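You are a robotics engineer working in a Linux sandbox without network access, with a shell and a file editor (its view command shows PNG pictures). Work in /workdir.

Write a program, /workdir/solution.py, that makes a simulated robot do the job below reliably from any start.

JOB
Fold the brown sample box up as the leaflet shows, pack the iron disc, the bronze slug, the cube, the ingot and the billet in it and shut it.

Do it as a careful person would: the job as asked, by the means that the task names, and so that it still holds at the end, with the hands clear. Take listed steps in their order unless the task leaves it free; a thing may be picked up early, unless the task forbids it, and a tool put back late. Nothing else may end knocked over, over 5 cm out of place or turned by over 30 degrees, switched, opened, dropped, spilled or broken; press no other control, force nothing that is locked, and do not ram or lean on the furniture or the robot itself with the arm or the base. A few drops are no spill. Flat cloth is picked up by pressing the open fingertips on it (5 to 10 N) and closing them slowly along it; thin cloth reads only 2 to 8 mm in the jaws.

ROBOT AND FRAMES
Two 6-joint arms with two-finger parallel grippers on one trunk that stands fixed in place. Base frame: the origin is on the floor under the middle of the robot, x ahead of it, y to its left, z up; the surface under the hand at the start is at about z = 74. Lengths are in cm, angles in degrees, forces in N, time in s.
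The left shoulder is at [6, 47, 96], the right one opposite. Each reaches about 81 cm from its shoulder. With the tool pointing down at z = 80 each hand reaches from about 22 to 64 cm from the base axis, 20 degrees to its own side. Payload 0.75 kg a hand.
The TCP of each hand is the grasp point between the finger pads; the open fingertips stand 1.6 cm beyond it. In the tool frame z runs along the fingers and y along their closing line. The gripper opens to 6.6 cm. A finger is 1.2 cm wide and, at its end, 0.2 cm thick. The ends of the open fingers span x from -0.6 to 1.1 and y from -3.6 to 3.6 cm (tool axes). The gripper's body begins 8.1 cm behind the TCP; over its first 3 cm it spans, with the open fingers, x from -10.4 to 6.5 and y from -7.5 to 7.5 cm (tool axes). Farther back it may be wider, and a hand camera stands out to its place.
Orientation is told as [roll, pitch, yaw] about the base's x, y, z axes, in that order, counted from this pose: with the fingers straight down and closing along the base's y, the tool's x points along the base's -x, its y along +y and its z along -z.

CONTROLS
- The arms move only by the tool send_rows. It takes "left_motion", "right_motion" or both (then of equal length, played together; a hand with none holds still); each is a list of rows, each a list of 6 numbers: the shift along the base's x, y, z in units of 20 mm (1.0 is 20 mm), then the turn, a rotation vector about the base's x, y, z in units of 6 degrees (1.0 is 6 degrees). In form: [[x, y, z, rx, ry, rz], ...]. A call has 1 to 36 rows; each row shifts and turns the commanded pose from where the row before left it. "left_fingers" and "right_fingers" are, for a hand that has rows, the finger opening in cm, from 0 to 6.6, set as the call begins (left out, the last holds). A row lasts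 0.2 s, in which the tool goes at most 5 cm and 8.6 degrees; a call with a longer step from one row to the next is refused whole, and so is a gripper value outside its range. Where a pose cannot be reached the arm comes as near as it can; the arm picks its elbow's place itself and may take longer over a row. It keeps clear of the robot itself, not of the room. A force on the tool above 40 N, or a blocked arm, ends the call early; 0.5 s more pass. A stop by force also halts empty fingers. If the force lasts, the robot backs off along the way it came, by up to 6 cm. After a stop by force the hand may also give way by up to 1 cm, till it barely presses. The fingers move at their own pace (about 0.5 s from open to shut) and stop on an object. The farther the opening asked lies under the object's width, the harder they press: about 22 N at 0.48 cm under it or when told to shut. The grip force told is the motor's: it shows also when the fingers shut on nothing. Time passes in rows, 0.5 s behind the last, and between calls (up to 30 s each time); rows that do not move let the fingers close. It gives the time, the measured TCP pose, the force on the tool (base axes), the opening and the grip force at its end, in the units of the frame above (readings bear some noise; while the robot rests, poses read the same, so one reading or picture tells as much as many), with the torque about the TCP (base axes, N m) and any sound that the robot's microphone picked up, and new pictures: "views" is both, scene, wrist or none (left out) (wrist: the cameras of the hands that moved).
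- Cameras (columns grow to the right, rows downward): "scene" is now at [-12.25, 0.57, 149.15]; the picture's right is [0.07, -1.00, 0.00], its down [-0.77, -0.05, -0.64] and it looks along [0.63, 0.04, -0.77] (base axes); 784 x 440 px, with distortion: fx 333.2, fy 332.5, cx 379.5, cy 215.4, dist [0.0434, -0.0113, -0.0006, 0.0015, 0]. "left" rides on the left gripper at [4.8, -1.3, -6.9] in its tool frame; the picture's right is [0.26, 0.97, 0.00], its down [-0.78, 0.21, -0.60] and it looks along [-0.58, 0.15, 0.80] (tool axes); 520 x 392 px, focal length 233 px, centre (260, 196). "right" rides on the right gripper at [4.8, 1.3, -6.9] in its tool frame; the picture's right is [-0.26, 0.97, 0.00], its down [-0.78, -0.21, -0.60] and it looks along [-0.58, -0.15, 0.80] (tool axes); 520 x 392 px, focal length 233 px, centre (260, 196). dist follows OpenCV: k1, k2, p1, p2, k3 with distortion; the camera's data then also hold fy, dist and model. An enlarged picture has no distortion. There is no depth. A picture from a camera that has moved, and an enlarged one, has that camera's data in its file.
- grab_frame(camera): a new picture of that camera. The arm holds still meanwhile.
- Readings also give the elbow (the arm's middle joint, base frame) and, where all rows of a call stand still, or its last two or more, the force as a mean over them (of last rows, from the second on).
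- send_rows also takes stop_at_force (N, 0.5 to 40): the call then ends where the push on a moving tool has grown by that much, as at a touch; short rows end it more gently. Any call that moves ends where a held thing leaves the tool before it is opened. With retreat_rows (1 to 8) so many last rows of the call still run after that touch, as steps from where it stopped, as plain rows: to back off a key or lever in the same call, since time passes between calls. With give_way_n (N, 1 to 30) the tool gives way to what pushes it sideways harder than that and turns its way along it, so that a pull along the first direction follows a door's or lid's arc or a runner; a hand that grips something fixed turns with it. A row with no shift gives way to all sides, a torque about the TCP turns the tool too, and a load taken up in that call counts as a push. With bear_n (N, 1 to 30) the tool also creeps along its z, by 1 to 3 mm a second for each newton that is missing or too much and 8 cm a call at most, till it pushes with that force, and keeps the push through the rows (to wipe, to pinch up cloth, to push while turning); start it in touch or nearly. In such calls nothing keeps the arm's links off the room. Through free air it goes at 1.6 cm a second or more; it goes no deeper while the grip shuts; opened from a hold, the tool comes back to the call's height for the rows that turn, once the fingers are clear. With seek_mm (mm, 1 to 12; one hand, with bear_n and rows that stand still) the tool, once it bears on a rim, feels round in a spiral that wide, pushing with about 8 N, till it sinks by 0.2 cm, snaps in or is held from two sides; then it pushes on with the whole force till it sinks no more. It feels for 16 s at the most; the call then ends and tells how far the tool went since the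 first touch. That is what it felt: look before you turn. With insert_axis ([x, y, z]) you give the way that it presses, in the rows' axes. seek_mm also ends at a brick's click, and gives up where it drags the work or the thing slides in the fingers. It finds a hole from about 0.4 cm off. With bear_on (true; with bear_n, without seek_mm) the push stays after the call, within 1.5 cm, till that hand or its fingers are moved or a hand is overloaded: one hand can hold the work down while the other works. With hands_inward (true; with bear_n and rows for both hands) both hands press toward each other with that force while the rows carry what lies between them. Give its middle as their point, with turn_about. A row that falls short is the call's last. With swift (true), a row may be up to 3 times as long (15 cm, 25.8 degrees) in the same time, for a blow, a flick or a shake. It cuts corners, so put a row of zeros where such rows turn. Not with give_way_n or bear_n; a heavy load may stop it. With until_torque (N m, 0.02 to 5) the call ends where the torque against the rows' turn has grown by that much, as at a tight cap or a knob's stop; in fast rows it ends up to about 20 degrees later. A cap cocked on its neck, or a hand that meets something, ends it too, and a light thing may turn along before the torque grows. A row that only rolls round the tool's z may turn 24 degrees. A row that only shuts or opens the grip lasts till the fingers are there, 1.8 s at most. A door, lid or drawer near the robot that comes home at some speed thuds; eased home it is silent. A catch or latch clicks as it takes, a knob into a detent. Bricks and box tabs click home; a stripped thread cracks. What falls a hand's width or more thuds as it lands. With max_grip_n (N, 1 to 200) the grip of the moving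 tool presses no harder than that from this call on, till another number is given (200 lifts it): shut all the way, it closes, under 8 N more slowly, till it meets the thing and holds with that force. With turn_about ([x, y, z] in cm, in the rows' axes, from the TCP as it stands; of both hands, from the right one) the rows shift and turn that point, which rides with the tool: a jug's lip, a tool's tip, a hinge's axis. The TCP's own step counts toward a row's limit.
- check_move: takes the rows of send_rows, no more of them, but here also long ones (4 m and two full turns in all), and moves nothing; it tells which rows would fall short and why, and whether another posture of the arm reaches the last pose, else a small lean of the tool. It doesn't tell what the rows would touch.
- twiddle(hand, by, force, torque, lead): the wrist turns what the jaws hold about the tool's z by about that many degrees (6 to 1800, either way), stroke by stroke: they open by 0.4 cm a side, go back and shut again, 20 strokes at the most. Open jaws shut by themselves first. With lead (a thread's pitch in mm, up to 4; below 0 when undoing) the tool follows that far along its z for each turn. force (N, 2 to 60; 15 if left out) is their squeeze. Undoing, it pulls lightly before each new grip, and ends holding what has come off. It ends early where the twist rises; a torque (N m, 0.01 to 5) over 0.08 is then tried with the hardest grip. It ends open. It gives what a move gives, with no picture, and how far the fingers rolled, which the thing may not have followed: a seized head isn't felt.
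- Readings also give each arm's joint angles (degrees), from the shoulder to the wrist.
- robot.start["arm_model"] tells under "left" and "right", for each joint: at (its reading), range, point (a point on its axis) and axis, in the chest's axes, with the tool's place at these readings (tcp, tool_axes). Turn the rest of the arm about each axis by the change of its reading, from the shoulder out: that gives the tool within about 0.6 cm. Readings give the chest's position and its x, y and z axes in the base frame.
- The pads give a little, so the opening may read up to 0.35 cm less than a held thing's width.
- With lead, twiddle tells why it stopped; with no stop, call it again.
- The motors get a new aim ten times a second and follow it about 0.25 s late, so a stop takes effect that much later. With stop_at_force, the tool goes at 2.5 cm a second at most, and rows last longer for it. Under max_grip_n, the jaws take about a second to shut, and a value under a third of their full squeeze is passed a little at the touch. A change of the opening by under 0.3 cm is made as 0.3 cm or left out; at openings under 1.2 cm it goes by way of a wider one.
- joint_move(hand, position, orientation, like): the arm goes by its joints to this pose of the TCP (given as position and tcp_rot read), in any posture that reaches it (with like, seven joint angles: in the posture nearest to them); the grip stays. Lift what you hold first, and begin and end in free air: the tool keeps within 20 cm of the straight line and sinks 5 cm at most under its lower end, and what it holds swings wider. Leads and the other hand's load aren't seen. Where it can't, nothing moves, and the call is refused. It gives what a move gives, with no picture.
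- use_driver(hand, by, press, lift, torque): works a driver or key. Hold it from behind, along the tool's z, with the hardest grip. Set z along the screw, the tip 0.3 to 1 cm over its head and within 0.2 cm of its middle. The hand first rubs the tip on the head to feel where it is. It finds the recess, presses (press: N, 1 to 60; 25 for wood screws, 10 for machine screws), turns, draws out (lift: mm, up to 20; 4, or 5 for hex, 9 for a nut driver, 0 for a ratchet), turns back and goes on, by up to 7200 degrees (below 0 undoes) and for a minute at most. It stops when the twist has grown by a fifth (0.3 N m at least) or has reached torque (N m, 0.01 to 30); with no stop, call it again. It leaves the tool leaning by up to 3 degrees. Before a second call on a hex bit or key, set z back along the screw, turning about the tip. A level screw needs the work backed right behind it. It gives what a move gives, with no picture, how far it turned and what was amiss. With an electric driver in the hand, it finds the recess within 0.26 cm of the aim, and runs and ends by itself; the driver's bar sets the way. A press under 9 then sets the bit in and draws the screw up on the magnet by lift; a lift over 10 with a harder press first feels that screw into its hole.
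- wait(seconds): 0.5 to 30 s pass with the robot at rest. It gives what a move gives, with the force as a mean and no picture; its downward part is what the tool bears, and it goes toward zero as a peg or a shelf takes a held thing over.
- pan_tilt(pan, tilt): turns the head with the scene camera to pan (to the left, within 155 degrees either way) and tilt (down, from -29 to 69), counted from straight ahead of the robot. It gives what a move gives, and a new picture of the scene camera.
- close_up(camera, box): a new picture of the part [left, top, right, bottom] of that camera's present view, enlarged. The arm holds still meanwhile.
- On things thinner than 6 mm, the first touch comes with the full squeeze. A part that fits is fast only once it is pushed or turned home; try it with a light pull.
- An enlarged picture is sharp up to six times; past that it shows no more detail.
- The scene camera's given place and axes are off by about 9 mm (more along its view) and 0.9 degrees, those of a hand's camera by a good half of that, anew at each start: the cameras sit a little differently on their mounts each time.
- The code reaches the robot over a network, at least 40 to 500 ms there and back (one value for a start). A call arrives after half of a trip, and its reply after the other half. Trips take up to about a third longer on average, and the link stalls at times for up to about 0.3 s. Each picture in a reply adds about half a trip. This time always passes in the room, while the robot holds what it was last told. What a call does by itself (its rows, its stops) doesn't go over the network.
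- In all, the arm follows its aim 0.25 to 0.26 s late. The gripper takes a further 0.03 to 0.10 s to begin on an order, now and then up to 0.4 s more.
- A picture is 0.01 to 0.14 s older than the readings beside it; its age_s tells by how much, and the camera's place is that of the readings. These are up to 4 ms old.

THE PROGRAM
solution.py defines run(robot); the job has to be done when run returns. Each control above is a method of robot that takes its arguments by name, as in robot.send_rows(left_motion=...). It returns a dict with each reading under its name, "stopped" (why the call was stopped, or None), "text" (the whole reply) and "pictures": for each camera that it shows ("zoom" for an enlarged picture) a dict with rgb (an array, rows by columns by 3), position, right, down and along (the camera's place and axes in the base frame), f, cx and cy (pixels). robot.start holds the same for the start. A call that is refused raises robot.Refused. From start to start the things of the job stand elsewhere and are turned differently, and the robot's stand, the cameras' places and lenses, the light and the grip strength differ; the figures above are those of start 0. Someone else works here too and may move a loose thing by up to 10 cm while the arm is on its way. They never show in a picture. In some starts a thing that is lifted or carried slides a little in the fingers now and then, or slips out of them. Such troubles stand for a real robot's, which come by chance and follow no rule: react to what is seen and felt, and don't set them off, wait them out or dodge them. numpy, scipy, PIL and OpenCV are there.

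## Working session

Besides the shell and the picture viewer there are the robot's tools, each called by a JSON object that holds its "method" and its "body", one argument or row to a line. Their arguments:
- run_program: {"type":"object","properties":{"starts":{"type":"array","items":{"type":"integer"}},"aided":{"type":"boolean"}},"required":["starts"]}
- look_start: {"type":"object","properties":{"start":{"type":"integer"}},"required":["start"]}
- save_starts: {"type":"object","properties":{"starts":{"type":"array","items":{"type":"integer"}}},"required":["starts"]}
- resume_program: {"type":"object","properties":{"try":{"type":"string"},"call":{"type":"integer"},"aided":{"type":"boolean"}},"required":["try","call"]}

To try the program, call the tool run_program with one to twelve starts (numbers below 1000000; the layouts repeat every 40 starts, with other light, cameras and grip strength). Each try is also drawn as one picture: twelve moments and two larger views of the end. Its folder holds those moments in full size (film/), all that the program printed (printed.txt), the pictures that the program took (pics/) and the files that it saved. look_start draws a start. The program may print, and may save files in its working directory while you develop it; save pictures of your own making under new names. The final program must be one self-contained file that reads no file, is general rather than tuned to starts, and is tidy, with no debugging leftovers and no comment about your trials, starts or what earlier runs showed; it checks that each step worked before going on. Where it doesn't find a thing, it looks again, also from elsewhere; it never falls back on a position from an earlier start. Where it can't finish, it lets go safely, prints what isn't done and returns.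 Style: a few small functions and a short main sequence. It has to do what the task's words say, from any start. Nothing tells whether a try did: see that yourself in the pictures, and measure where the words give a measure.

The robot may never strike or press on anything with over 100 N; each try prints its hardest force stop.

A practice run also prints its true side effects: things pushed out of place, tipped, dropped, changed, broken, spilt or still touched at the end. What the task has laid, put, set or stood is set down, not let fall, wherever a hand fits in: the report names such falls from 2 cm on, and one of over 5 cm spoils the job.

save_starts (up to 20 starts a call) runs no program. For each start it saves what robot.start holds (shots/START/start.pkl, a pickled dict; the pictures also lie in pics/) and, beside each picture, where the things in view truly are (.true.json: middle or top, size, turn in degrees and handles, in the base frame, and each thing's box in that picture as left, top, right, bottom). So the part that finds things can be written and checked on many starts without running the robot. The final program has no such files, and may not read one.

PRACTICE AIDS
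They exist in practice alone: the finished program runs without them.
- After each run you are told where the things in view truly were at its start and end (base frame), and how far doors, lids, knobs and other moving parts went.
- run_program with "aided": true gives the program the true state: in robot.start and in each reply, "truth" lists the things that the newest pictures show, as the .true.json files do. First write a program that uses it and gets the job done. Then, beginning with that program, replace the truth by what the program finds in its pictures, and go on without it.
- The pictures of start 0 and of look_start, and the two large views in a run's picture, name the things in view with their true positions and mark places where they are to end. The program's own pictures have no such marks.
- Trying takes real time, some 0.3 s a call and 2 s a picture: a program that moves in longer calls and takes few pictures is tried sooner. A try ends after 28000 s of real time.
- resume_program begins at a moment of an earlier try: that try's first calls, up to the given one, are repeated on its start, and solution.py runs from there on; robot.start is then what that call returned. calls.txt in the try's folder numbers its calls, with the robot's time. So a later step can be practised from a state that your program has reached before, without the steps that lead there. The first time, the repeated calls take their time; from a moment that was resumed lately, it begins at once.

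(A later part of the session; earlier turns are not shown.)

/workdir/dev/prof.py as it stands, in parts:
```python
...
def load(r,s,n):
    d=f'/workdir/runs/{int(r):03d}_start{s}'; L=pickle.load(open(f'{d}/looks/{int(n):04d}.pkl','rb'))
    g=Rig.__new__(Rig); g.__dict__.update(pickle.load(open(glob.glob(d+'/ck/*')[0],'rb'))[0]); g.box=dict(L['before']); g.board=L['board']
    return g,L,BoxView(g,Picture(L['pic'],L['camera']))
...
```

```bash
cd /workdir && cat dev/harness.py solution.py build.py; cat dev/lg.py
```

```text
"""dev wrapper: logs vision against truth, saves looks and checkpoints"""
import sys,pickle,time,builtins,traceback,os; sys.path.insert(0,'/workdir/dev')
import prog
from prog import *
np.set_printoptions(precision=2,suppress=True,linewidth=200)
S=dict(n=0,tr={},g=None,stop=None,t0=time.time(),looks=0,seen={},steps=0,notes=[],skip=0)
F=open('log.txt','w')
def log(*a): builtins.print(f"#{S['n']}",*a,file=F,flush=True)
def note(*a): log('PRINT',*a); S['notes'].append(f"#{S['n']} "+' '.join(map(str,a))[:110])
prog.print=note
short=lambda n:''.join(w[0] for w in n.split())
class Counter:
    def __init__(s,robot): s.robot=robot; s.start=robot.start; s.Refused=robot.Refused; s.take(robot.start)
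    def take(s,r):
        S['fresh']=set()
        for t in r.get('truth',[]):
            n=t['name'].replace('brown sample box','').replace('lid wing','wing').replace('lid flap','flap').strip() or 'box'; S['tr'][n]=t; S['fresh'].add(n)
    def __getattr__(s,k):
        def call(**a):
            r=getattr(s.robot,k)(**a); S['n']+=1; S['t']=r.get('time_s',S.get('t',0))
            if 'truth' in r and r.get('pictures'): s.take(r)
            if 'heard' in r['text']: log('HEARD',r['text'].split('heard')[1][:40].split('\n')[0])
            if r.get('stopped'): log('STOP',k,r['stopped'][:160])
            if 'short' in r['text']: log('SHORT',[l[:160] for l in r['text'].split('\n') if 'short' in l])
            if k in('send_rows','joint_move') and S['g'] is not None:
                h=a.get('hand') or ('left' if 'left_motion' in a else 'right'); S['last']=h
            return r
        return call
_call=Rig.call
def call(g,control,h=None,**a):
    S['g']=g; r=_call(g,control,h,**a)
    if h is not None: log('   ',control[:4],h.name[0],sys._getframe(2).f_code.co_name,'e',(h.at-h.aim)[:3,3].round(1),'F',np.round(r[h.name+'_ft_force']),'w',h.width,'at',h.at[:3,3].round(1))
    return r
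Rig.call=call
_margin=Rig.approach
def approach(g,h,path,options,width=5):
    M=[]; m0=g.margin
    def margin(*a): M.append(m0(*a)); return M[-1]
    g.margin=margin
    try: return _margin(g,h,path,options,width)
    finally:
        del g.margin
        if len(M)>1: log('  margins',h.name[0],np.clip([m[0] for m in M],-99,99).round()[:12],h.q.round())
Rig.approach=approach
_fit=BoxView.fit
def fit(v,box,ranges,spread):
    t=time.time(); b=_fit(v,box,ranges,spread); T=S['tr']; S['looks']+=1; o=''
    if 'box' in S['fresh']: o+='d'+str(np.array([b['x']-T['box']['centre'][0],b['y']-T['box']['centre'][1],wrap(b['yaw']-T['box']['yaw'])]))+(' TILT %s'%T['box']['tilt'])*int(T['box']['tilt']>0)
    for n in HINGES:
        if n in S['fresh'] and (n in ranges or abs(b[n]-T[n]['now'])>5 and abs(T[n]['now']-S['seen'].get(n,0))>2): o+=' %s %.0f/%.0f%s'%(short(n),b[n],T[n]['now'],'!'*int(abs(b[n]-T[n]['now'])>6)); S['seen'][n]=T[n]['now']
        elif n in ranges: o+=' %s %.0f/?'%(short(n),b[n])
    log('look %.1f %.1f %.1f'%(b['x'],b['y'],b['yaw']),o,'mis %.1f'%v.misfit(b),'%.1fs'%(time.time()-t))
    g=S['g']; os.makedirs('looks',exist_ok=True)
    if ranges or v.misfit(b)>4: pickle.dump(dict(pic={k:x for k,x in g.reply['pictures']['zoom'].items()},camera=v.pic.camera,before=box,ranges=ranges,after=b,board=g.board,truth={n:T[n] for n in S['fresh']}),open('looks/%04d.pkl'%S['n'],'wb'))
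    return b
BoxView.fit=fit
_see=prog.see_sample
def see_sample(g,name):
    P=_see(g,name); t=S['tr'].get(name); log('sample',name,P[:3,3],(P[:2,3]-t['centre'][:2]) if name in S['fresh'] else '?'); return P
prog.see_sample=see_sample
_board=prog.see_board
def see_board(g):
    P=_board(g); t=S['tr'].get('round robin board'); log('board',P[:2,3],round(np.degrees(np.arctan2(P[1,0],P[0,0]))),(P[:2,3]-t['centre'][:2]) if 'round robin board' in S['fresh'] else '?'); return P
prog.see_board=see_board
class Stop(Exception): pass
def save(g,name):
    d={k:v for k,v in g.__dict__.items() if k not in('robot','reply')}; e=g.eye.g; g.eye.g=None
    os.makedirs('ck',exist_ok=True); pickle.dump((d,{k:S[k] for k in('n','steps')}),open(f'ck/{name}.pkl','wb')); g.eye.g=e
_ensure=prog.ensure
def ensure(g,what,done,act,*a,**k):
    if S['skip']:
        if what!=S['skip']: return
        S['skip']=0
    if what==S['stop']: save(g,what); log('STEP',what); raise Stop
    log('STEP',what,'t=%.0f'%S.get('t',0)); save(g,what); n=[0]
    def act2():
        n[0]+=1
        if n[0]>1: S['notes'].append(f"#{S['n']} retry {what}"); log('RETRY',what)
        if n[0]>S.get('tries',9) and 'blank' not in what: raise Stop
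        act()
    _ensure(g,what,done,act2,*a,**k)
prog.ensure=ensure
def load(robot,folder,what):
    d,s=pickle.load(open(f'/workdir/runs/{folder}/ck/{what}.pkl','rb')); S.update(s); g=Rig.__new__(Rig); g.__dict__.update(d); g.robot=Counter(robot); g.reply=robot.start; g.eye.g=g; S['g']=g
    return g
def guarded(f):
    try: f()
    except Stop: note('stopped')
    except (Unfinished,Trouble) as e: note('FAILED',repr(e))
    except Exception: note('CRASH'); builtins.print(traceback.format_exc()[-400:])
    builtins.print('; '.join(S['notes'])[:900],'| real %.0fs'%(time.time()-S['t0']))
import sys; sys.path.insert(0,'/workdir/dev')
from harness import *
import prog
def run(robot):
    S['tries']=3
    guarded(lambda: prog.run(Counter(robot)))
import glob,sys
src=''.join(open(f).read() for f in sorted(glob.glob('/workdir/src/p*.py')))
open('/workdir/dev/prog.py','w').write(src)
if 'final' in sys.argv: open('/workdir/solution.py','w').write(src)
print(src.count('\n'),'lines')
"""lg.py run start [from [to]] [-a]: the log without plain moves (-a: with)"""
import sys,glob,re
a=[x for x in sys.argv[1:] if x[0]!='-']; d=glob.glob(f'/workdir/runs/{int(a[0]):03d}_start{a[1]}')[0]
lo=int(a[2]) if len(a)>2 else 0; hi=int(a[3]) if len(a)>3 else 99999
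for l in open(d+'/log.txt'):
    m=re.match(r'#(\d+) (.*)',l)
    if not m or not lo<=int(m[1])<=hi: continue
    t=m[2]
    if '-a' not in sys.argv and (t.startswith('    ') or t.startswith('  marg')): continue
    if '-a' in sys.argv and (' travel ' in t or ' lift ' in t): continue
    if '-s' in sys.argv and t.startswith(('look','sample','board')) and '/' not in t and not re.search(r'mis (\d\d|[5-9])',t): continue
    print(m[1],re.sub(r'\[ ','[',re.sub(r' +',' ',re.sub(r' \d+\.\ds$','',t.strip())))[:150].replace('send ',''))
```

```bash
cd /workdir && python3 dev/lg.py 94 0 160 335 -a | cut -c1-140
```

```text
160 r crease_side e [-0. -0. 0.1] F [0. -0. 15.] w 3.84 at [33.1 -16.1 75.7]
161 r crease_side e [-0. -0.1 0. ] F [-7. -3. 11.] w 3.84 at [34.7 -16.2 76.8]
163 r crease_side e [0.1 0.1 0.1] F [5. 4. -2.] w 3.84 at [33.9 -16. 76.4]
164 r grip e [0. 0.1 0.2] F [5. 4. -2.] w 4.64 at [33.9 -16. 76.6]
165 r crease_side e [-0. 0. -0.] F [-2. -1. -4.] w 4.64 at [35. -16. 79.1]
168 look 44.9 -6.6 180.1 d[-0.17 0.28 0.13] rs 16/20 mis 0.8
168 STEP raise the right side t=244
169 look 44.9 -6.6 180.2 d[-0.17 0.28 0.17] mis 0.8
170 margins l [-2. 13. -3. 16. -6. -3.] [-48. 45. 65. -13. 48. -152.]
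171 look 44.9 -6.6 180.2 d[-0.17 0.28 0.17] mis 0.7
172 l land e [-0.1 0.2 -0.3] F [-1. 1. 2.] w 6.0 at [44.4 -0.4 76.4]
173 l land e [0. 0.1 0.1] F [7. -8. 18.] w 6.0 at [44.6 -0.5 75.8]
174 l drag e [0. 0.2 0.1] F [13. -1. 21.] w 6.04 at [43.7 -0.9 75.8]
175 l drag e [-0. 0. 0.1] F [5. -6. 20.] w 6.04 at [43.6 -0.8 75.8]
176 look 44.2 -6.9 180.3 d[-0.22 0.32 0.27] mis 0.1
177 look 44.2 -6.9 180.2 d[-0.21 0.3 0.16] mis 0.1
178 margins r [13. 13.] [51. 20. 107. 8. 40. -44.]
179 look 44.2 -6.9 180.2 d[-0.22 0.3 0.19] mis 0.1
180 r raise_side e [-0.2 0.1 -0. ] F [1. 0. 2.] w 6.61 at [32.7 -11.5 77.5]
181 r raise_side e [-0.5 0.2 0.5] F [-16. -9. 16.] w 6.61 at [40.8 -11.3 78.2]
183 r raise_side e [-0. 0. -0.1] F [5. 4. -2.] w 6.61 at [36.2 -11.5 79.4]
186 look 44.3 -6.3 181.0 d[-0.18 0.66 -0.01] rs 56/141! rfe 0/-17! rbe 0/-17! mis 8.9
187 look 44.3 -6.7 181.2 d[-0.18 0.28 0.19] rs 57/141! mis 0.7
187 RETRY raise the right side
188 look 44.3 -6.7 181.2 d[-0.22 0.25 0.22] mis 1.3
189 margins r [15. 15.] [51. 20. 107. 8. 40. -46.]
190 look 44.3 -6.7 181.2 d[-0.22 0.28 0.22] rfe 0/-15! rbe 0/-15! mis 0.5
191 r raise_side e [-0.2 0.1 -0. ] F [2. 1. 2.] w 6.61 at [32.9 -11.5 77.5]
192 r raise_side e [-0.2 0.1 0.3] F [-15. -8. 13.] w 6.61 at [41.2 -11.4 78. ]
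194 r raise_side e [0.2 -0.1 -0.1] F [4. 5. -2.] w 6.61 at [36.5 -11.6 79.4]
197 look 44.6 -6.6 182.3 d[-0.2 0.23 0.31] rs 56/142! rfe 0/-21! rbe 0/-21! mis 1.3
197 RETRY raise the right side
198 l drag e [-0.6 0. 0.1] F [5. 5. 18.] w 5.97 at [42.7 -1.2 75.8]
199 l drag e [-0. -0. 0.1] F [5. -6. 20.] w 5.97 at [42.6 -1.3 75.8]
200 look 43.2 -7.4 179.5 d[-0.17 0.3 -0.47] rs 56/139! rfe 0/-16! rbe 0/-16! mis 1.6
201 l drag e [-0.2 0.2 0.1] F [-4. -8. 20.] w 5.93 at [43.2 -0.6 75.8]
202 l drag e [0.1 0.1 0.1] F [7. -9. 18.] w 5.97 at [43.3 -0.5 75.8]
203 look 43.7 -6.8 179.7 d[-0.17 0.33 -0.29] rs 56/88! mis 3.4
204 look 43.7 -6.8 179.7 d[-0.15 0.34 -0.32] mis 3.4
205 margins r [10. 10.] [52. 20. 108. 8. 40. -43.]
206 look 43.7 -6.8 179.7 d[-0.17 0.34 -0.3 ] mis 1.5
207 r raise_side e [-0. 0. -0.1] F [1. 1. 2.] w 6.61 at [32.4 -11.3 77.5]
208 r raise_side e [-0.4 0.1 0.3] F [-14. -8. 15.] w 6.61 at [40.4 -11.3 78. ]
210 r raise_side e [0. -0. -0.2] F [4. 5. -3.] w 6.61 at [35.7 -11.4 79.3]
213 look 43.8 -6.7 180.3 d[-0.2 0.24 0.29] rs 92/90 rfe 0/-23! rbe 0/-23! mis 8.7
214 look 43.8 -6.6 180.4 d[-0.18 0.29 0.36] rs 92/90 mis 7.6
214 STEP fold the left front ear in t=325
217 look 43.8 -6.6 180.3 d[-0.24 0.26 0.31] mis 9.3
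218 look 43.8 -6.6 180.3 d[-0.21 0.28 0.3 ] mis 7.7
219 margins r [14. 18. 8. 7. 1. -3.] [36. 32. 90. 28. 47. 108.]
220 look 43.8 -6.6 180.3 d[-0.24 0.27 0.31] mis 8.9
221 look 43.8 -6.6 180.3 d[-0.2 0.28 0.3 ] mis 7.6
222 r land e [-0.2 -0.2 -0.2] F [-2. -0. 1.] w 6.0 at [43.7 -11.8 76.5]
223 r land e [-0. -0.1 0.2] F [2. 0. 22.] w 5.93 at [43.8 -11.8 75.9]
224 r drag e [0.3 0. 0.3] F [14. 3. 23.] w 5.97 at [37.3 -12. 75.9]
225 r drag e [-0. -0. 0.2] F [0. 0. 21.] w 6.0 at [37.2 -12. 75.9]
226 look 37.8 -6.7 179.5 d[-0.2 0.28 0.47] mis 10.0
227 look 37.8 -6.7 179.4 d[-0.17 0.29 0.44] mis 9.0
228 r drag e [0.2 0.1 0.2] F [13. 6. 22.] w 6.0 at [36.7 -12.2 75.9]
229 r drag e [-0. -0. 0.2] F [3. 1. 21.] w 6.0 at [36.7 -12.3 75.9]
230 look 37.3 -6.9 179.8 d[-0.23 0.29 -0.17] mis 9.9
231 look 37.3 -6.9 179.8 d[-0.22 0.29 -0.18] mis 9.2
232 look 37.3 -6.9 179.8 d[-0.24 0.28 -0.18] mis 10.1
233 look 37.3 -6.9 179.8 d[-0.13 0.3 -0.17] mis 9.1
234 margins l [19. 19. 15. 16. 9. 10.] [-38. 45. 70. -26. 43. -23.]
235 look 37.3 -6.9 179.8 d[-0.15 0.29 -0.19] mis 10.5
236 look 37.3 -6.9 179.8 d[-0.14 0.3 -0.24] mis 9.2
237 l fold_ear e [-0.3 0.3 -0.4] F [-4. 3. 2.] w 0.0 at [49.4 5.1 76.9]
238 l fold_ear e [-0.2 0.1 -0.1] F [-4. 6. 2.] w 0.0 at [43.1 -0.5 78.3]
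240 l fold_ear e [-0. 0.1 -0.1] F [1. -0. -3.] w 0.0 at [43.7 4.8 85.1]
242 look 37.2 -7.0 179.9 d[-0.18 0.25 -0.11] ls 81/81 lfe 73/73 mis 8.0
242 STEP fold the right front ear in t=368
243 r drag e [-0.2 -0.2 0.2] F [-12. -3. 23.] w 6.0 at [41.3 -12.5 75.9]
244 r drag e [0. 0. 0.2] F [2. 2. 26.] w 6.0 at [41.4 -12.5 75.9]
245 look 41.7 -7.1 179.4 d[-0.15 0.27 0.45] mis 8.7
246 look 41.8 -7.1 179.4 d[-0.13 0.27 0.38] mis 7.5
247 look 41.7 -7.1 179.4 d[-0.16 0.26 0.43] mis 8.4
248 look 41.8 -7.1 179.4 d[-0.13 0.26 0.4 ] mis 7.5
249 margins l [3. -19. 10. -10. 18. 1.] [-50. 28. 102. -41. 39. -21.]
250 look 41.7 -7.2 179.4 d[-0.17 0.24 0.43] mis 8.4
251 look 41.8 -7.2 179.4 d[-0.14 0.25 0.39] mis 7.3
252 l fold_ear e [-0.3 -0. 0.7] F [-7. 14. 20.] w 0.0 at [29.9 4.6 77.8]
253 l fold_ear e [0. 0.1 -0.1] F [-3. 5. 1.] w 0.0 at [36.6 -0.7 78.2]
255 l fold_ear e [0.1 0.1 -0.2] F [-0. -1. -3.] w 0.0 at [36.2 4.5 84.9]
257 look 41.8 -7.2 179.3 d[-0.22 0.25 0.31] rs 88/86 rfe 102/75! mis 3.3
257 STEP crease the front wall t=393
260 look 41.7 -7.3 179.3 d[-0.18 0.31 0.29] mis 3.5
261 margins l [14. 14. 10. 10. 2. 2.] [-42. 37. 83. -36. 44. -20.]
262 look 41.7 -7.3 179.3 d[-0.17 0.32 0.29] mis 3.7
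263 l land e [-0.3 0.1 -0.3] F [-4. 3. 2.] w 0.0 at [41.9 4. 76.4]
264 l land e [-0.2 -0. -0.1] F [3. -3. 18.] w 0.0 at [42. 3.9 75.6]
265 look 41.7 -7.2 179.4 d[-0.21 0.28 0.36] mis 3.5
266 margins r [14. 14.] [47. 20. 112. 37. 33. -72.]
267 look 41.7 -7.2 179.4 d[-0.23 0.28 0.39] mis 10.6
268 look 41.7 -7.2 179.4 d[-0.2 0.31 0.35] mis 9.1
269 r crease_wall e [-0.1 -0. -0.1] F [0. -0. 2.] w 5.59 at [32.4 -10.1 81.1]
270 r crease_wall e [-0.1 -0. -0. ] F [2. 0. 2.] w 5.59 at [32.5 -10.1 77.4]
271 r grip e [-0.1 -0.1 -0.2] F [1. 0. 1.] w 0.23 at [32.4 -10.1 77.3]
272 r crease_wall e [-0. -0.3 -0.1] F [-7. -13. 2.] w 0.19 at [32.5 -4.8 84.3]
274 r crease_wall e [-0.1 -0.2 -0.2] F [2. 3. -3.] w 0.19 at [32.5 -8.5 80.8]
277 r crease_wall e [0. 0.1 0.1] F [1. 2. 2.] w 0.23 at [32.5 -10. 77.5]
278 r grip e [0.1 -0. -0.1] F [0. 0. 1.] w 5.59 at [32.6 -10.1 77.4]
282 look 41.8 -6.8 179.8 d[-0.12 0.31 -0.21] fw 15/17 rs 89/88 mis 7.2
282 STEP roll the front wall over t=435
283 look 41.8 -6.8 179.8 d[-0.12 0.33 -0.21] mis 7.3
284 margins r [14. 14.] [44. 19. 114. 38. 34. -77.]
285 look 41.8 -6.8 179.8 d[-0.11 0.32 -0.22] mis 10.9
286 look 41.8 -6.8 179.8 d[-0.1 0.31 -0.25] mis 8.7
287 r brace e [0. 0. 0.] F [2. 1. 2.] w 6.57 at [33.2 -12.2 81.7]
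288 r land e [0. -0.2 -0.1] F [0. -1. 2.] w 6.57 at [33.2 -12.5 76.8]
289 r land e [-0. -0.1 0.2] F [-2. -2. 26.] w 6.54 at [33.2 -12.4 76.1]
290 r brace e [0. -0.2 0.2] F [-0. 1. 17.] w 3.88 at [34.4 -12.4 76.2]
291 look 41.8 -6.7 179.8 d[-0.07 0.34 -0.24] rbe 0/-18! mis 1.5
292 margins l [7. -5.] [-33. 30. 98. -39. 42. -5.]
293 look 41.8 -6.6 179.8 d[-0.05 0.35 -0.23] mis 1.9
294 l roll_over e [-0.2 -0. -0.1] F [1. -0. 2.] w 0.0 at [42.1 12.9 78.4]
295 l roll_over e [0.3 0.2 0.2] F [-5. 7. 4.] w 0.0 at [42.5 4.5 83.1]
296 l roll_over e [-0.4 0. -0.2] F [-5. 4. 4.] w 5.02 at [41.8 1.2 76.9]
297 l roll_over e [-0.3 -0.3 0.2] F [-7. 6. 2.] w 5.02 at [41.9 0.7 77.3]
298 l grip e [-0.4 -0.4 0.2] F [-4. 2. 2.] w 2.89 at [41.9 0.6 77.3]
299 l roll_over e [-0.3 -0.1 -0.1] F [0. -1. 12.] w 2.77 at [41.9 0.3 75.8]
300 l roll_over e [-0.4 -0.1 -0.1] F [-4. 4. 1.] w 2.89 at [41.9 0.3 75.9]
301 l grip e [-0.3 -0.1 -0.2] F [2. -6. 5.] w 2.36 at [41.9 0.3 75.8]
302 l roll_over e [-0.3 -0.1 -0.2] F [-1. -7. 8.] w 1.98 at [41.9 0.5 75.8]
303 l roll_over e [-0.3 0.2 -0.2] F [-2. -11. 6.] w 0.84 at [41.9 1.1 75.9]
304 l roll_over e [-0.3 0.2 -0.2] F [-4. 3. 4.] w 0.84 at [41.9 1.1 75.9]
305 l grip e [-0.1 0.3 -0.2] F [-1. 4. 1.] w 5.02 at [42.1 1.2 75.9]
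308 l roll_over e [-0. 0.1 -0.4] F [4. -4. -2.] w 0.0 at [42.2 0.8 82. ]
309 l roll_over e [0.1 -0. 0.3] F [0. 0. 6.] w 0.0 at [42.3 0.7 79.7]
310 l roll_over e [0.1 -0. 0.5] F [0. 0. 14.] w 0.0 at [42.3 0.7 79.7]
311 l roll_over e [0.1 0. 0.5] F [1. 0. 16.] w 0.0 at [42.3 0.7 79.7]
312 l roll_over e [0.1 0. 0.5] F [5. -5. 19.] w 0.0 at [42.3 0.7 79.7]
313 l roll_over e [0.1 0. 0.5] F [3. -4. 22.] w 0.0 at [42.3 0.7 79.7]
316 r grip e [-0.4 0. 0.2] F [-9. -5. 29.] w 6.38 at [34. -12.2 76.2]
320 look 42.7 -6.6 179.3 d[-0.19 0.22 0.35] fw 89/90 wt 87/70! iw 103/107 rs 92/91 ls 90/? mis 10.8
321 look 42.7 -6.5 179.3 d[-0.16 0.26 0.29] fw 89/90 wt 89/70! iw 102/107 rs 92/91 ls 90/? mis 9.2
321 STEP fold the left back ear in t=495
322 look 42.7 -6.6 179.4 d[-0.2 0.21 0.39] mis 11.2
323 look 42.7 -6.5 179.3 d[-0.18 0.27 0.35] mis 9.2
324 margins l [8. 9. 12. 13. 4. -3.] [-52. 49. 58. -10. 50. -158.]
325 look 42.7 -6.6 179.4 d[-0.21 0.21 0.4 ] mis 11.1
326 look 42.7 -6.6 179.3 d[-0.16 0.25 0.3 ] mis 9.0
327 l land e [-0.3 0.2 -0.5] F [-4. 4. 3.] w 6.04 at [42.1 -4.4 76.2]
328 l land e [-0.2 -0.1 0.1] F [6. -8. 19.] w 6.0 at [42.2 -4.7 75.8]
329 l drag e [-0.3 -0.3 0.2] F [4. -13. 25.] w 6.0 at [39.3 6.7 75.8]
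330 l drag e [-0. 0. 0.2] F [3. -4. 16.] w 5.97 at [39.3 6.7 75.8]
331 look 40.2 4.5 181.2 d[-0.19 0.16 0.21] mis 4.7
332 l drag e [-0. -0.1 0.1] F [4. -12. 22.] w 5.97 at [39.1 7.2 75.8]
333 l drag e [-0. 0. 0.1] F [3. -3. 20.] w 5.97 at [39.1 7.2 75.8]
334 look 40.0 4.9 180.6 d[-0.16 0.24 -0.44] mis 4.9
335 look 40.0 4.9 180.6 d[-0.16 0.23 -0.44] mis 5.0
```

```bash
cd /workdir && cat dev/ops3.py | head -120; grep -n "heard" -r runs/071*/printed.txt | head; python3 - <<'E'
import pickle
d=pickle.load(open('shots/0/start.pkl','rb'))
print([k for k in d])
E
```

```text
from lib import *
CARD=.29
HINGES={'front wall':('floor',(0,-8.16),-Y),'wall top':('front wall',(0,-12.66),-Y),'inner wall':('wall top',(0,-13.34),-Y),
        'back wall':('floor',(0,8.16),Y),'lid':('back wall',(0,12.66),Y),'lid flap':('lid',(0,27.9),Y)}
SIDES={1:'right',-1:'left'}
for s,n in SIDES.items():
    HINGES.update({n+' side':('floor',(9.15*s,0),s*X),n+' front ear':(n+' side',(0,-7.82),-Y),n+' back ear':(n+' side',(0,7.82),Y),n+' lid wing':('lid',(8.8*s,0),s*X)})
def bend(name,deg):
    _,p,out=HINGES[name]
    return turn(np.r_[p,CARD/2],np.cross(out,Z),deg)
def frame(g,name,**k):
    if name=='floor': return g.boxT()
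    return frame(g,HINGES[name][0])@bend(name,k.get('deg',g.tr.get(name,{'now':0})['now']))
def allang(g): return g.ang(*HINGES)
def show(g,tag,h=None,at=((0,-8,0),(0,16,3))):
    for p in at: g.look(*p)
    b=g.tr['box']; g.__dict__.setdefault('seen',{})
    print(f"{tag} #{g.robot.n}",'' if h is None else f"e{(h.T[:3,3]-h.aim[:3,3]).round(1)} F{h.F.round()} w{h.w}",b['centre'],b['yaw'],b['tilt'],' '.join(f"{''.join(w[0] for w in n.split())}={g.tr[n]['now']:.0f}" for n in HINGES if n in g.tr and abs(g.tr[n]['now']-g.seen.get(n,0))>1.5)); g.seen.update({n:g.tr[n]['now'] for n in HINGES if n in g.tr and abs(g.tr[n]['now']-g.seen.get(n,0))>1.5})
def lift(g,h,dz=9):
    g.move(h,(h.aim,0*Z),shift(h.aim,Z),step=.5); g.move(h,shift(h.aim,(dz-1)*Z))
    if h.lost: g.jump(h,h.qa)
def park(g,h): g.travel(h,h.solve([pose([26,h.side*42,104],axes(-Z,Y))])[1])
def land(g,h,T,w,P):
    g.move(h,shift(T,Z),w=w); g.move(h,T,(T,-P*Z),step=.4)
def drag(g,h,A,B,P,mu=.32):
    S=inv(A)@h.aim; d=(B@S-A@S)[:3,3]; F=-P*Z+mu*(P+5)*unit(d); n=count(A@S,B@S,1,4)
    g.move(h,(h.aim,F),*[interp(A,B,(i+1)/n)@S for i in range(n)])
    g.move(h,(pose(np.r_[h.T[:2,3],h.aim[2,3]],h.T[:3,:3]),-P*Z))
def slide(g,h,A,B,spots,P,mu,w):
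    S=spots[g.pick(h,lambda i:[shift(A@spots[i],8*Z)]+[interp(A,B,t)@spots[i] for t in np.linspace(0,1,8)],range(len(spots)))]
    land(g,h,A@S,w,P); drag(g,h,A,B,P,mu); lift(g,h)
def hold(g,h,p,w=6,P=20,via=(),tilt=25,rolls=(-90,90)):
    B=g.look(*p); p=apply(B,p)
    make=lambda o:tip(p,lean(o[0]*h.side,tilt,o[0]*h.side+o[1]))
    T=make(g.pick(h,lambda o:[shift(make(o),9*Z),make(o)]+[V@inv(B)@make(o) for V in via],[(a,c) for a in (90,110,130) for c in rolls]))
    land(g,h,T,w,P)
    if via: drag(g,h,B,via[0],P)
def ear_pinch(g,h,s,top=45):
    B=g.look(); name=SIDES[s]+' side'; w=3.97
    def P(k,x,z,roll): return B@tip((s*x,9.7,z),rot(-s*Y,roll)@axes(-Z,k*s*X),k*w/2)
    k=g.pick(h,lambda k:[P(k,14.1,8,-8),P(k,14.1,0,-8),P(k,12.5,0,0),shift(B@bend(name,top)@inv(B)@P(k,13.4,0,0),-s*B[:3,0])],[s,-s])
    at=lambda:apply(inv(B)@h.T,TIP+[0,k*h.w/2,0])*[s,1,1]
    g.move(h,P(k,14.1,2.5,-8),w=5); g.move(h,P(k,14.1,1.5,-8),w=w); g.move(h,P(k,14.1,-.2,-8),P(k,12.4,-.2,-8),step=.35)
    x,_,z=at(); g.move(h,(P(k,x-.3,-.1,1),-8*Z),step=.3); print('seat',h.w,round(at()[2]-z,2))
    g.move(h,*[h.aim]*3,(P(k,x,-.1,.5),-5*Z),w=0); print('grip',h.w,h.grip)
    D=pose(B[:3,0]*s*(at()[0]-13.38))@B; T=pose(np.r_[h.T[:2,3],h.aim[2,3]],h.aim[:3,:3]); arc=lambda a:D@bend(name,a)@inv(D)@T
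    g.move(h,*[arc(a) for a in np.linspace(3,top,14)]); show(g,'top',h,[(0,0,0)])
    g.move(h,*[(arc(a),0*Z) for a in np.linspace(top-4,top-22,5)])
    g.move(h,h.aim,w=4.6); g.move(h,shift(h.aim,-3*h.aim[:3,2]),step=.7); lift(g,h,5)
def place(g,x,y): slide(g,g.R,g.look(),flat(x,y,180),[tip([x,10.4,.29],axes(-Z,k*Y)) for k in (1,-1) for x in (7,-7)],12,.32,6.2)
def trim(g,h,T,**kw):
    """go to T and make up for what the readings show is missing; returns the offset used"""
    g.move(h,T,**kw); e=np.zeros(3)
    for i in range(2):
        d=(T-h.T)[:3,3]
        if np.linalg.norm(d)<.07: break
        e+=d; g.move(h,shift(T,e))
    return e
def rock(g,h,end,deg):
    name='front wall' if end<0 else 'back wall'; hold(g,h.other,(0,10.3*end,CARD),w=0,P=18,tilt=32,rolls=(0,180)); B=g.look()
    arc=lambda k,a,z=1.8:B@tip(apply(bend(name,-a),(9.15,-2.5*end,z)),rot(X,(28-a)*end)@axes(-Z,k*X))
    k=g.pick(h,lambda k:[arc(k,0,9)]+[arc(k,a) for a in np.linspace(0,deg,5)],(1,-1))
    g.move(h,arc(k,0,5.5),w=5.6); g.move(h,arc(k,0),step=1); g.move(h,*[h.aim]*4,w=0); show(g,'clamp',h)
    g.move(h,*[arc(k,a) for a in np.linspace(0,deg,12)]); g.robot.wait(seconds=4); show(g,'rocked',h)
    g.move(h,*[arc(k,a) for a in np.linspace(deg,20,5)]); lift(g,h.other)
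    g.move(h,*[arc(k,a) for a in np.linspace(20,0,5)]); g.move(h,*[h.aim]*2,w=5.6); lift(g,h,8)
def brace(g,h,s,y=5,tilt=28):
    B=g.look()
    def P(k,z): return B@tip((s*8.6,y,z),rot(X,tilt*h.side)@axes(-Z,k*X))
    k=g.pick(h,lambda k:[P(k,9),P(k,CARD)],[1,-1]); g.move(h,P(k,6),w=6.6); land(g,h,P(k,CARD),6.6,18)
    g.move(h,*[shift(h.aim,-s*1.2*B[:3,0])]*4,w=0,max_grip_n=7,step=.3)
def sweep(g,h,s):
    B=g.look(); tilt=5 if s>0 else 0; y=-4.5*h.side
    def P(k,u,z): return B@tip((s*(9.15+u),y,z),rot(X,14*h.side)@rot(s*Y,tilt)@axes(-Z,k*s*X),k*3.3)
    way=[(5.3,.4),(4.0,.45),(3.4,1.7),(2.3,2.8),(.1,3.5),(-1.8,3.1),(-2.7,2.3)]
    k=g.pick(h,lambda k:[P(k,5.3,9)]+[P(k,*w) for w in way],[1,-1]); g.move(h,P(k,5.3,1.5),w=6.6)
    g.move(h,*[P(k,*w) for w in way],(P(k,-3.1,1.7),B[:3,:3]@[-5*s,0,-5]),step=.5); g.robot.wait(seconds=5); show(g,'swept',h,[(0,0,0)])
    g.move(h,*[(P(k,*w),0*Z) for w in way[::-1][:3]],P(k,2,3.5),step=.5); lift(g,h,7)
def fold_ear(g,h,s,end,top=132,start=-35):
    name=SIDES[s]+(' front ear' if end<0 else ' back ear'); g.look(0,8*end,0); S=g.boxT()@bend(SIDES[s]+' side',84)
    def P(o,a,r=4.2):
        p=apply(S@bend(name,a),(s*(9.15+np.interp(a,[0,90],[1.9,2.4])),end*(7.82+r),-.5))
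        return tip(p,lean(o[0]*h.side,30,o[1]))
    angs=np.linspace(start,top,19)
    o=g.pick(h,lambda o:[shift(P(o,angs[0]),6*Z)]+[P(o,a) for a in angs],[(a,c) for a in (105,90,75) for c in (90,-90)],w=0)
    g.move(h,P(o,angs[0]),w=0,step=1.5)
    g.move(h,*[P(o,a) for a in angs]); g.robot.wait(seconds=4); show(g,'ear',h,[(0,8*end,0)])
    g.move(h,*[P(o,a) for a in np.linspace(top,55,8)],shift(P(o,55),7*Z),step=1.5)
def roll_over(g,h):
    B=g.look()
    def P(k,u,z,t,w=0): return B@tip((0,-8.16-u,z),rot(X,t)@axes(-Z,-k*Y),-k*w/2)
    way=[(10.6,1.4,30),(9,1.5,30),(7.9,3.6,30),(6,5.8,30),(3.2,7.2,25),(2.2,7.3,20)]
    k=g.pick(h,lambda k:[P(k,10.6,8,30)]+[P(k,*w) for w in way]+[P(k,-2.8,1.2,0,5)],[1,-1]); g.move(h,P(k,10.6,3,30),w=0)
    g.move(h,*[P(k,*w) for w in way],step=.7)
    g.move(h,*[(P(k,*w,5),-3*Z*(w[1]<7)) for w in [(0,7.8,18),(-1.6,7.3,15),(-2.6,6.3,12),(-3.0,4.8,8),(-2.9,3.4,5),(-2.8,2.2,3),(-2.8,1.4,0)]],w=5,step=.5); show(g,'down',h,[(0,-8,0)])
    return lambda u,z,t:P(k,u,z,t)
def grip(g,h,w,n=3,**kw): g.move(h,*[h.aim]*n,w=w,**kw)
def raise_lid(g,h,rest=60):
    B=g.look(0,16,3); a0=g.tr['back wall']['now']+g.tr['lid']['now']*.7
    def P(k,a,s=28.5,pitch=0): return B@bend('back wall',a)@tip((0,s,CARD/2),rot(X,pitch)@axes(-Y,k*Z))
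    k=g.pick(h,lambda k:[shift(P(k,a0,33,15),5*Z),P(k,a0,33,15),P(k,a0,28.5,15),P(k,45),P(k,90)],(1,-1))
    g.move(h,P(k,a0,33,15),w=5); g.move(h,P(k,a0,29,15),P(k,a0+10,28.5,5),P(k,a0+15),step=1); grip(g,h,0); show(g,'flap',h)
    g.move(h,*[P(k,a) for a in np.linspace(a0+15,92,14)]); g.robot.wait(seconds=4); show(g,'up',h)
    g.move(h,*[P(k,a) for a in np.linspace(90,rest-5,8)]); grip(g,h,4); g.move(h,P(k,rest-5,34)); show(g,'free',h)
def wing(g,h,s,top=105):
    g.look(0,16,12); F=frame(g,'lid'); name=SIDES[s]+' lid wing'
    def P(k,a,y=23.2): return F@bend(name,a)@tip((s*11,y,CARD/2),rot(Z,-s*10)@axes(-Y,k*Z))
    k=g.pick(h,lambda k:[P(k,0,30)]+[P(k,a) for a in np.linspace(0,top,6)],(1,-1))
    g.move(h,P(k,0,29),w=4); g.move(h,P(k,0),step=1); grip(g,h,0); show(g,'wing',h,[(0,16,12)])
    g.move(h,*[P(k,a) for a in np.linspace(0,top,16)]); show(g,'top',h,[(0,16,12)])
    g.move(h,*[P(k,a) for a in np.linspace(top,55,8)]); grip(g,h,2); g.move(h,P(k,55,30)); show(g,'free',h,[(0,16,12)])
def hem(g,h,s):
    g.look(0,16,12); F=frame(g,'lid'); w=2.6
    def P(k,u,t,y=23,n=-.5): return F@tip((s*(8.8+u),y,n),rot(Y,s*t)@axes(-Y,k*Z),-k*w/2)
    way=[(3,25,23,-1),(1.5,25,23,-1),(0,25,23,-.8),(-1.1,15),(-1.8,5),(-1.9,0)]
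    k=g.pick(h,lambda k:[P(k,3,25,30)]+[P(k,*p) for p in way],(1,-1))
    g.move(h,P(k,3,25,29,-1),w=w); g.move(h,*[P(k,*p) for p in way],step=.7); show(g,'in',h,[(0,16,12)])
    grip(g,h,0); g.robot.wait(seconds=4); show(g,'shut',h,[(0,16,12)])
    grip(g,h,6.6); g.move(h,P(k,-1.9,0,33,-.5)); show(g,'free',h,[(0,16,12)])
def flap(g,h,top=132,start=0):
1:heard: click, click
['stopped', 'text', 'time_s', 'left_position', 'left_tcp_rot', 'left_ft_force', 'left_torque', 'left_gripper_width', 'left_finger_force', 'left_joint angles', 'left_elbow', 'right_position', 'right_tcp_rot', 'right_ft_force', 'right_torque', 'right_gripper_width', 'right_finger_force', 'right_joint angles', 'right_elbow', 'chest position', 'chest axes', 'head pan, tilt', 'pictures', 'arm_model']
```

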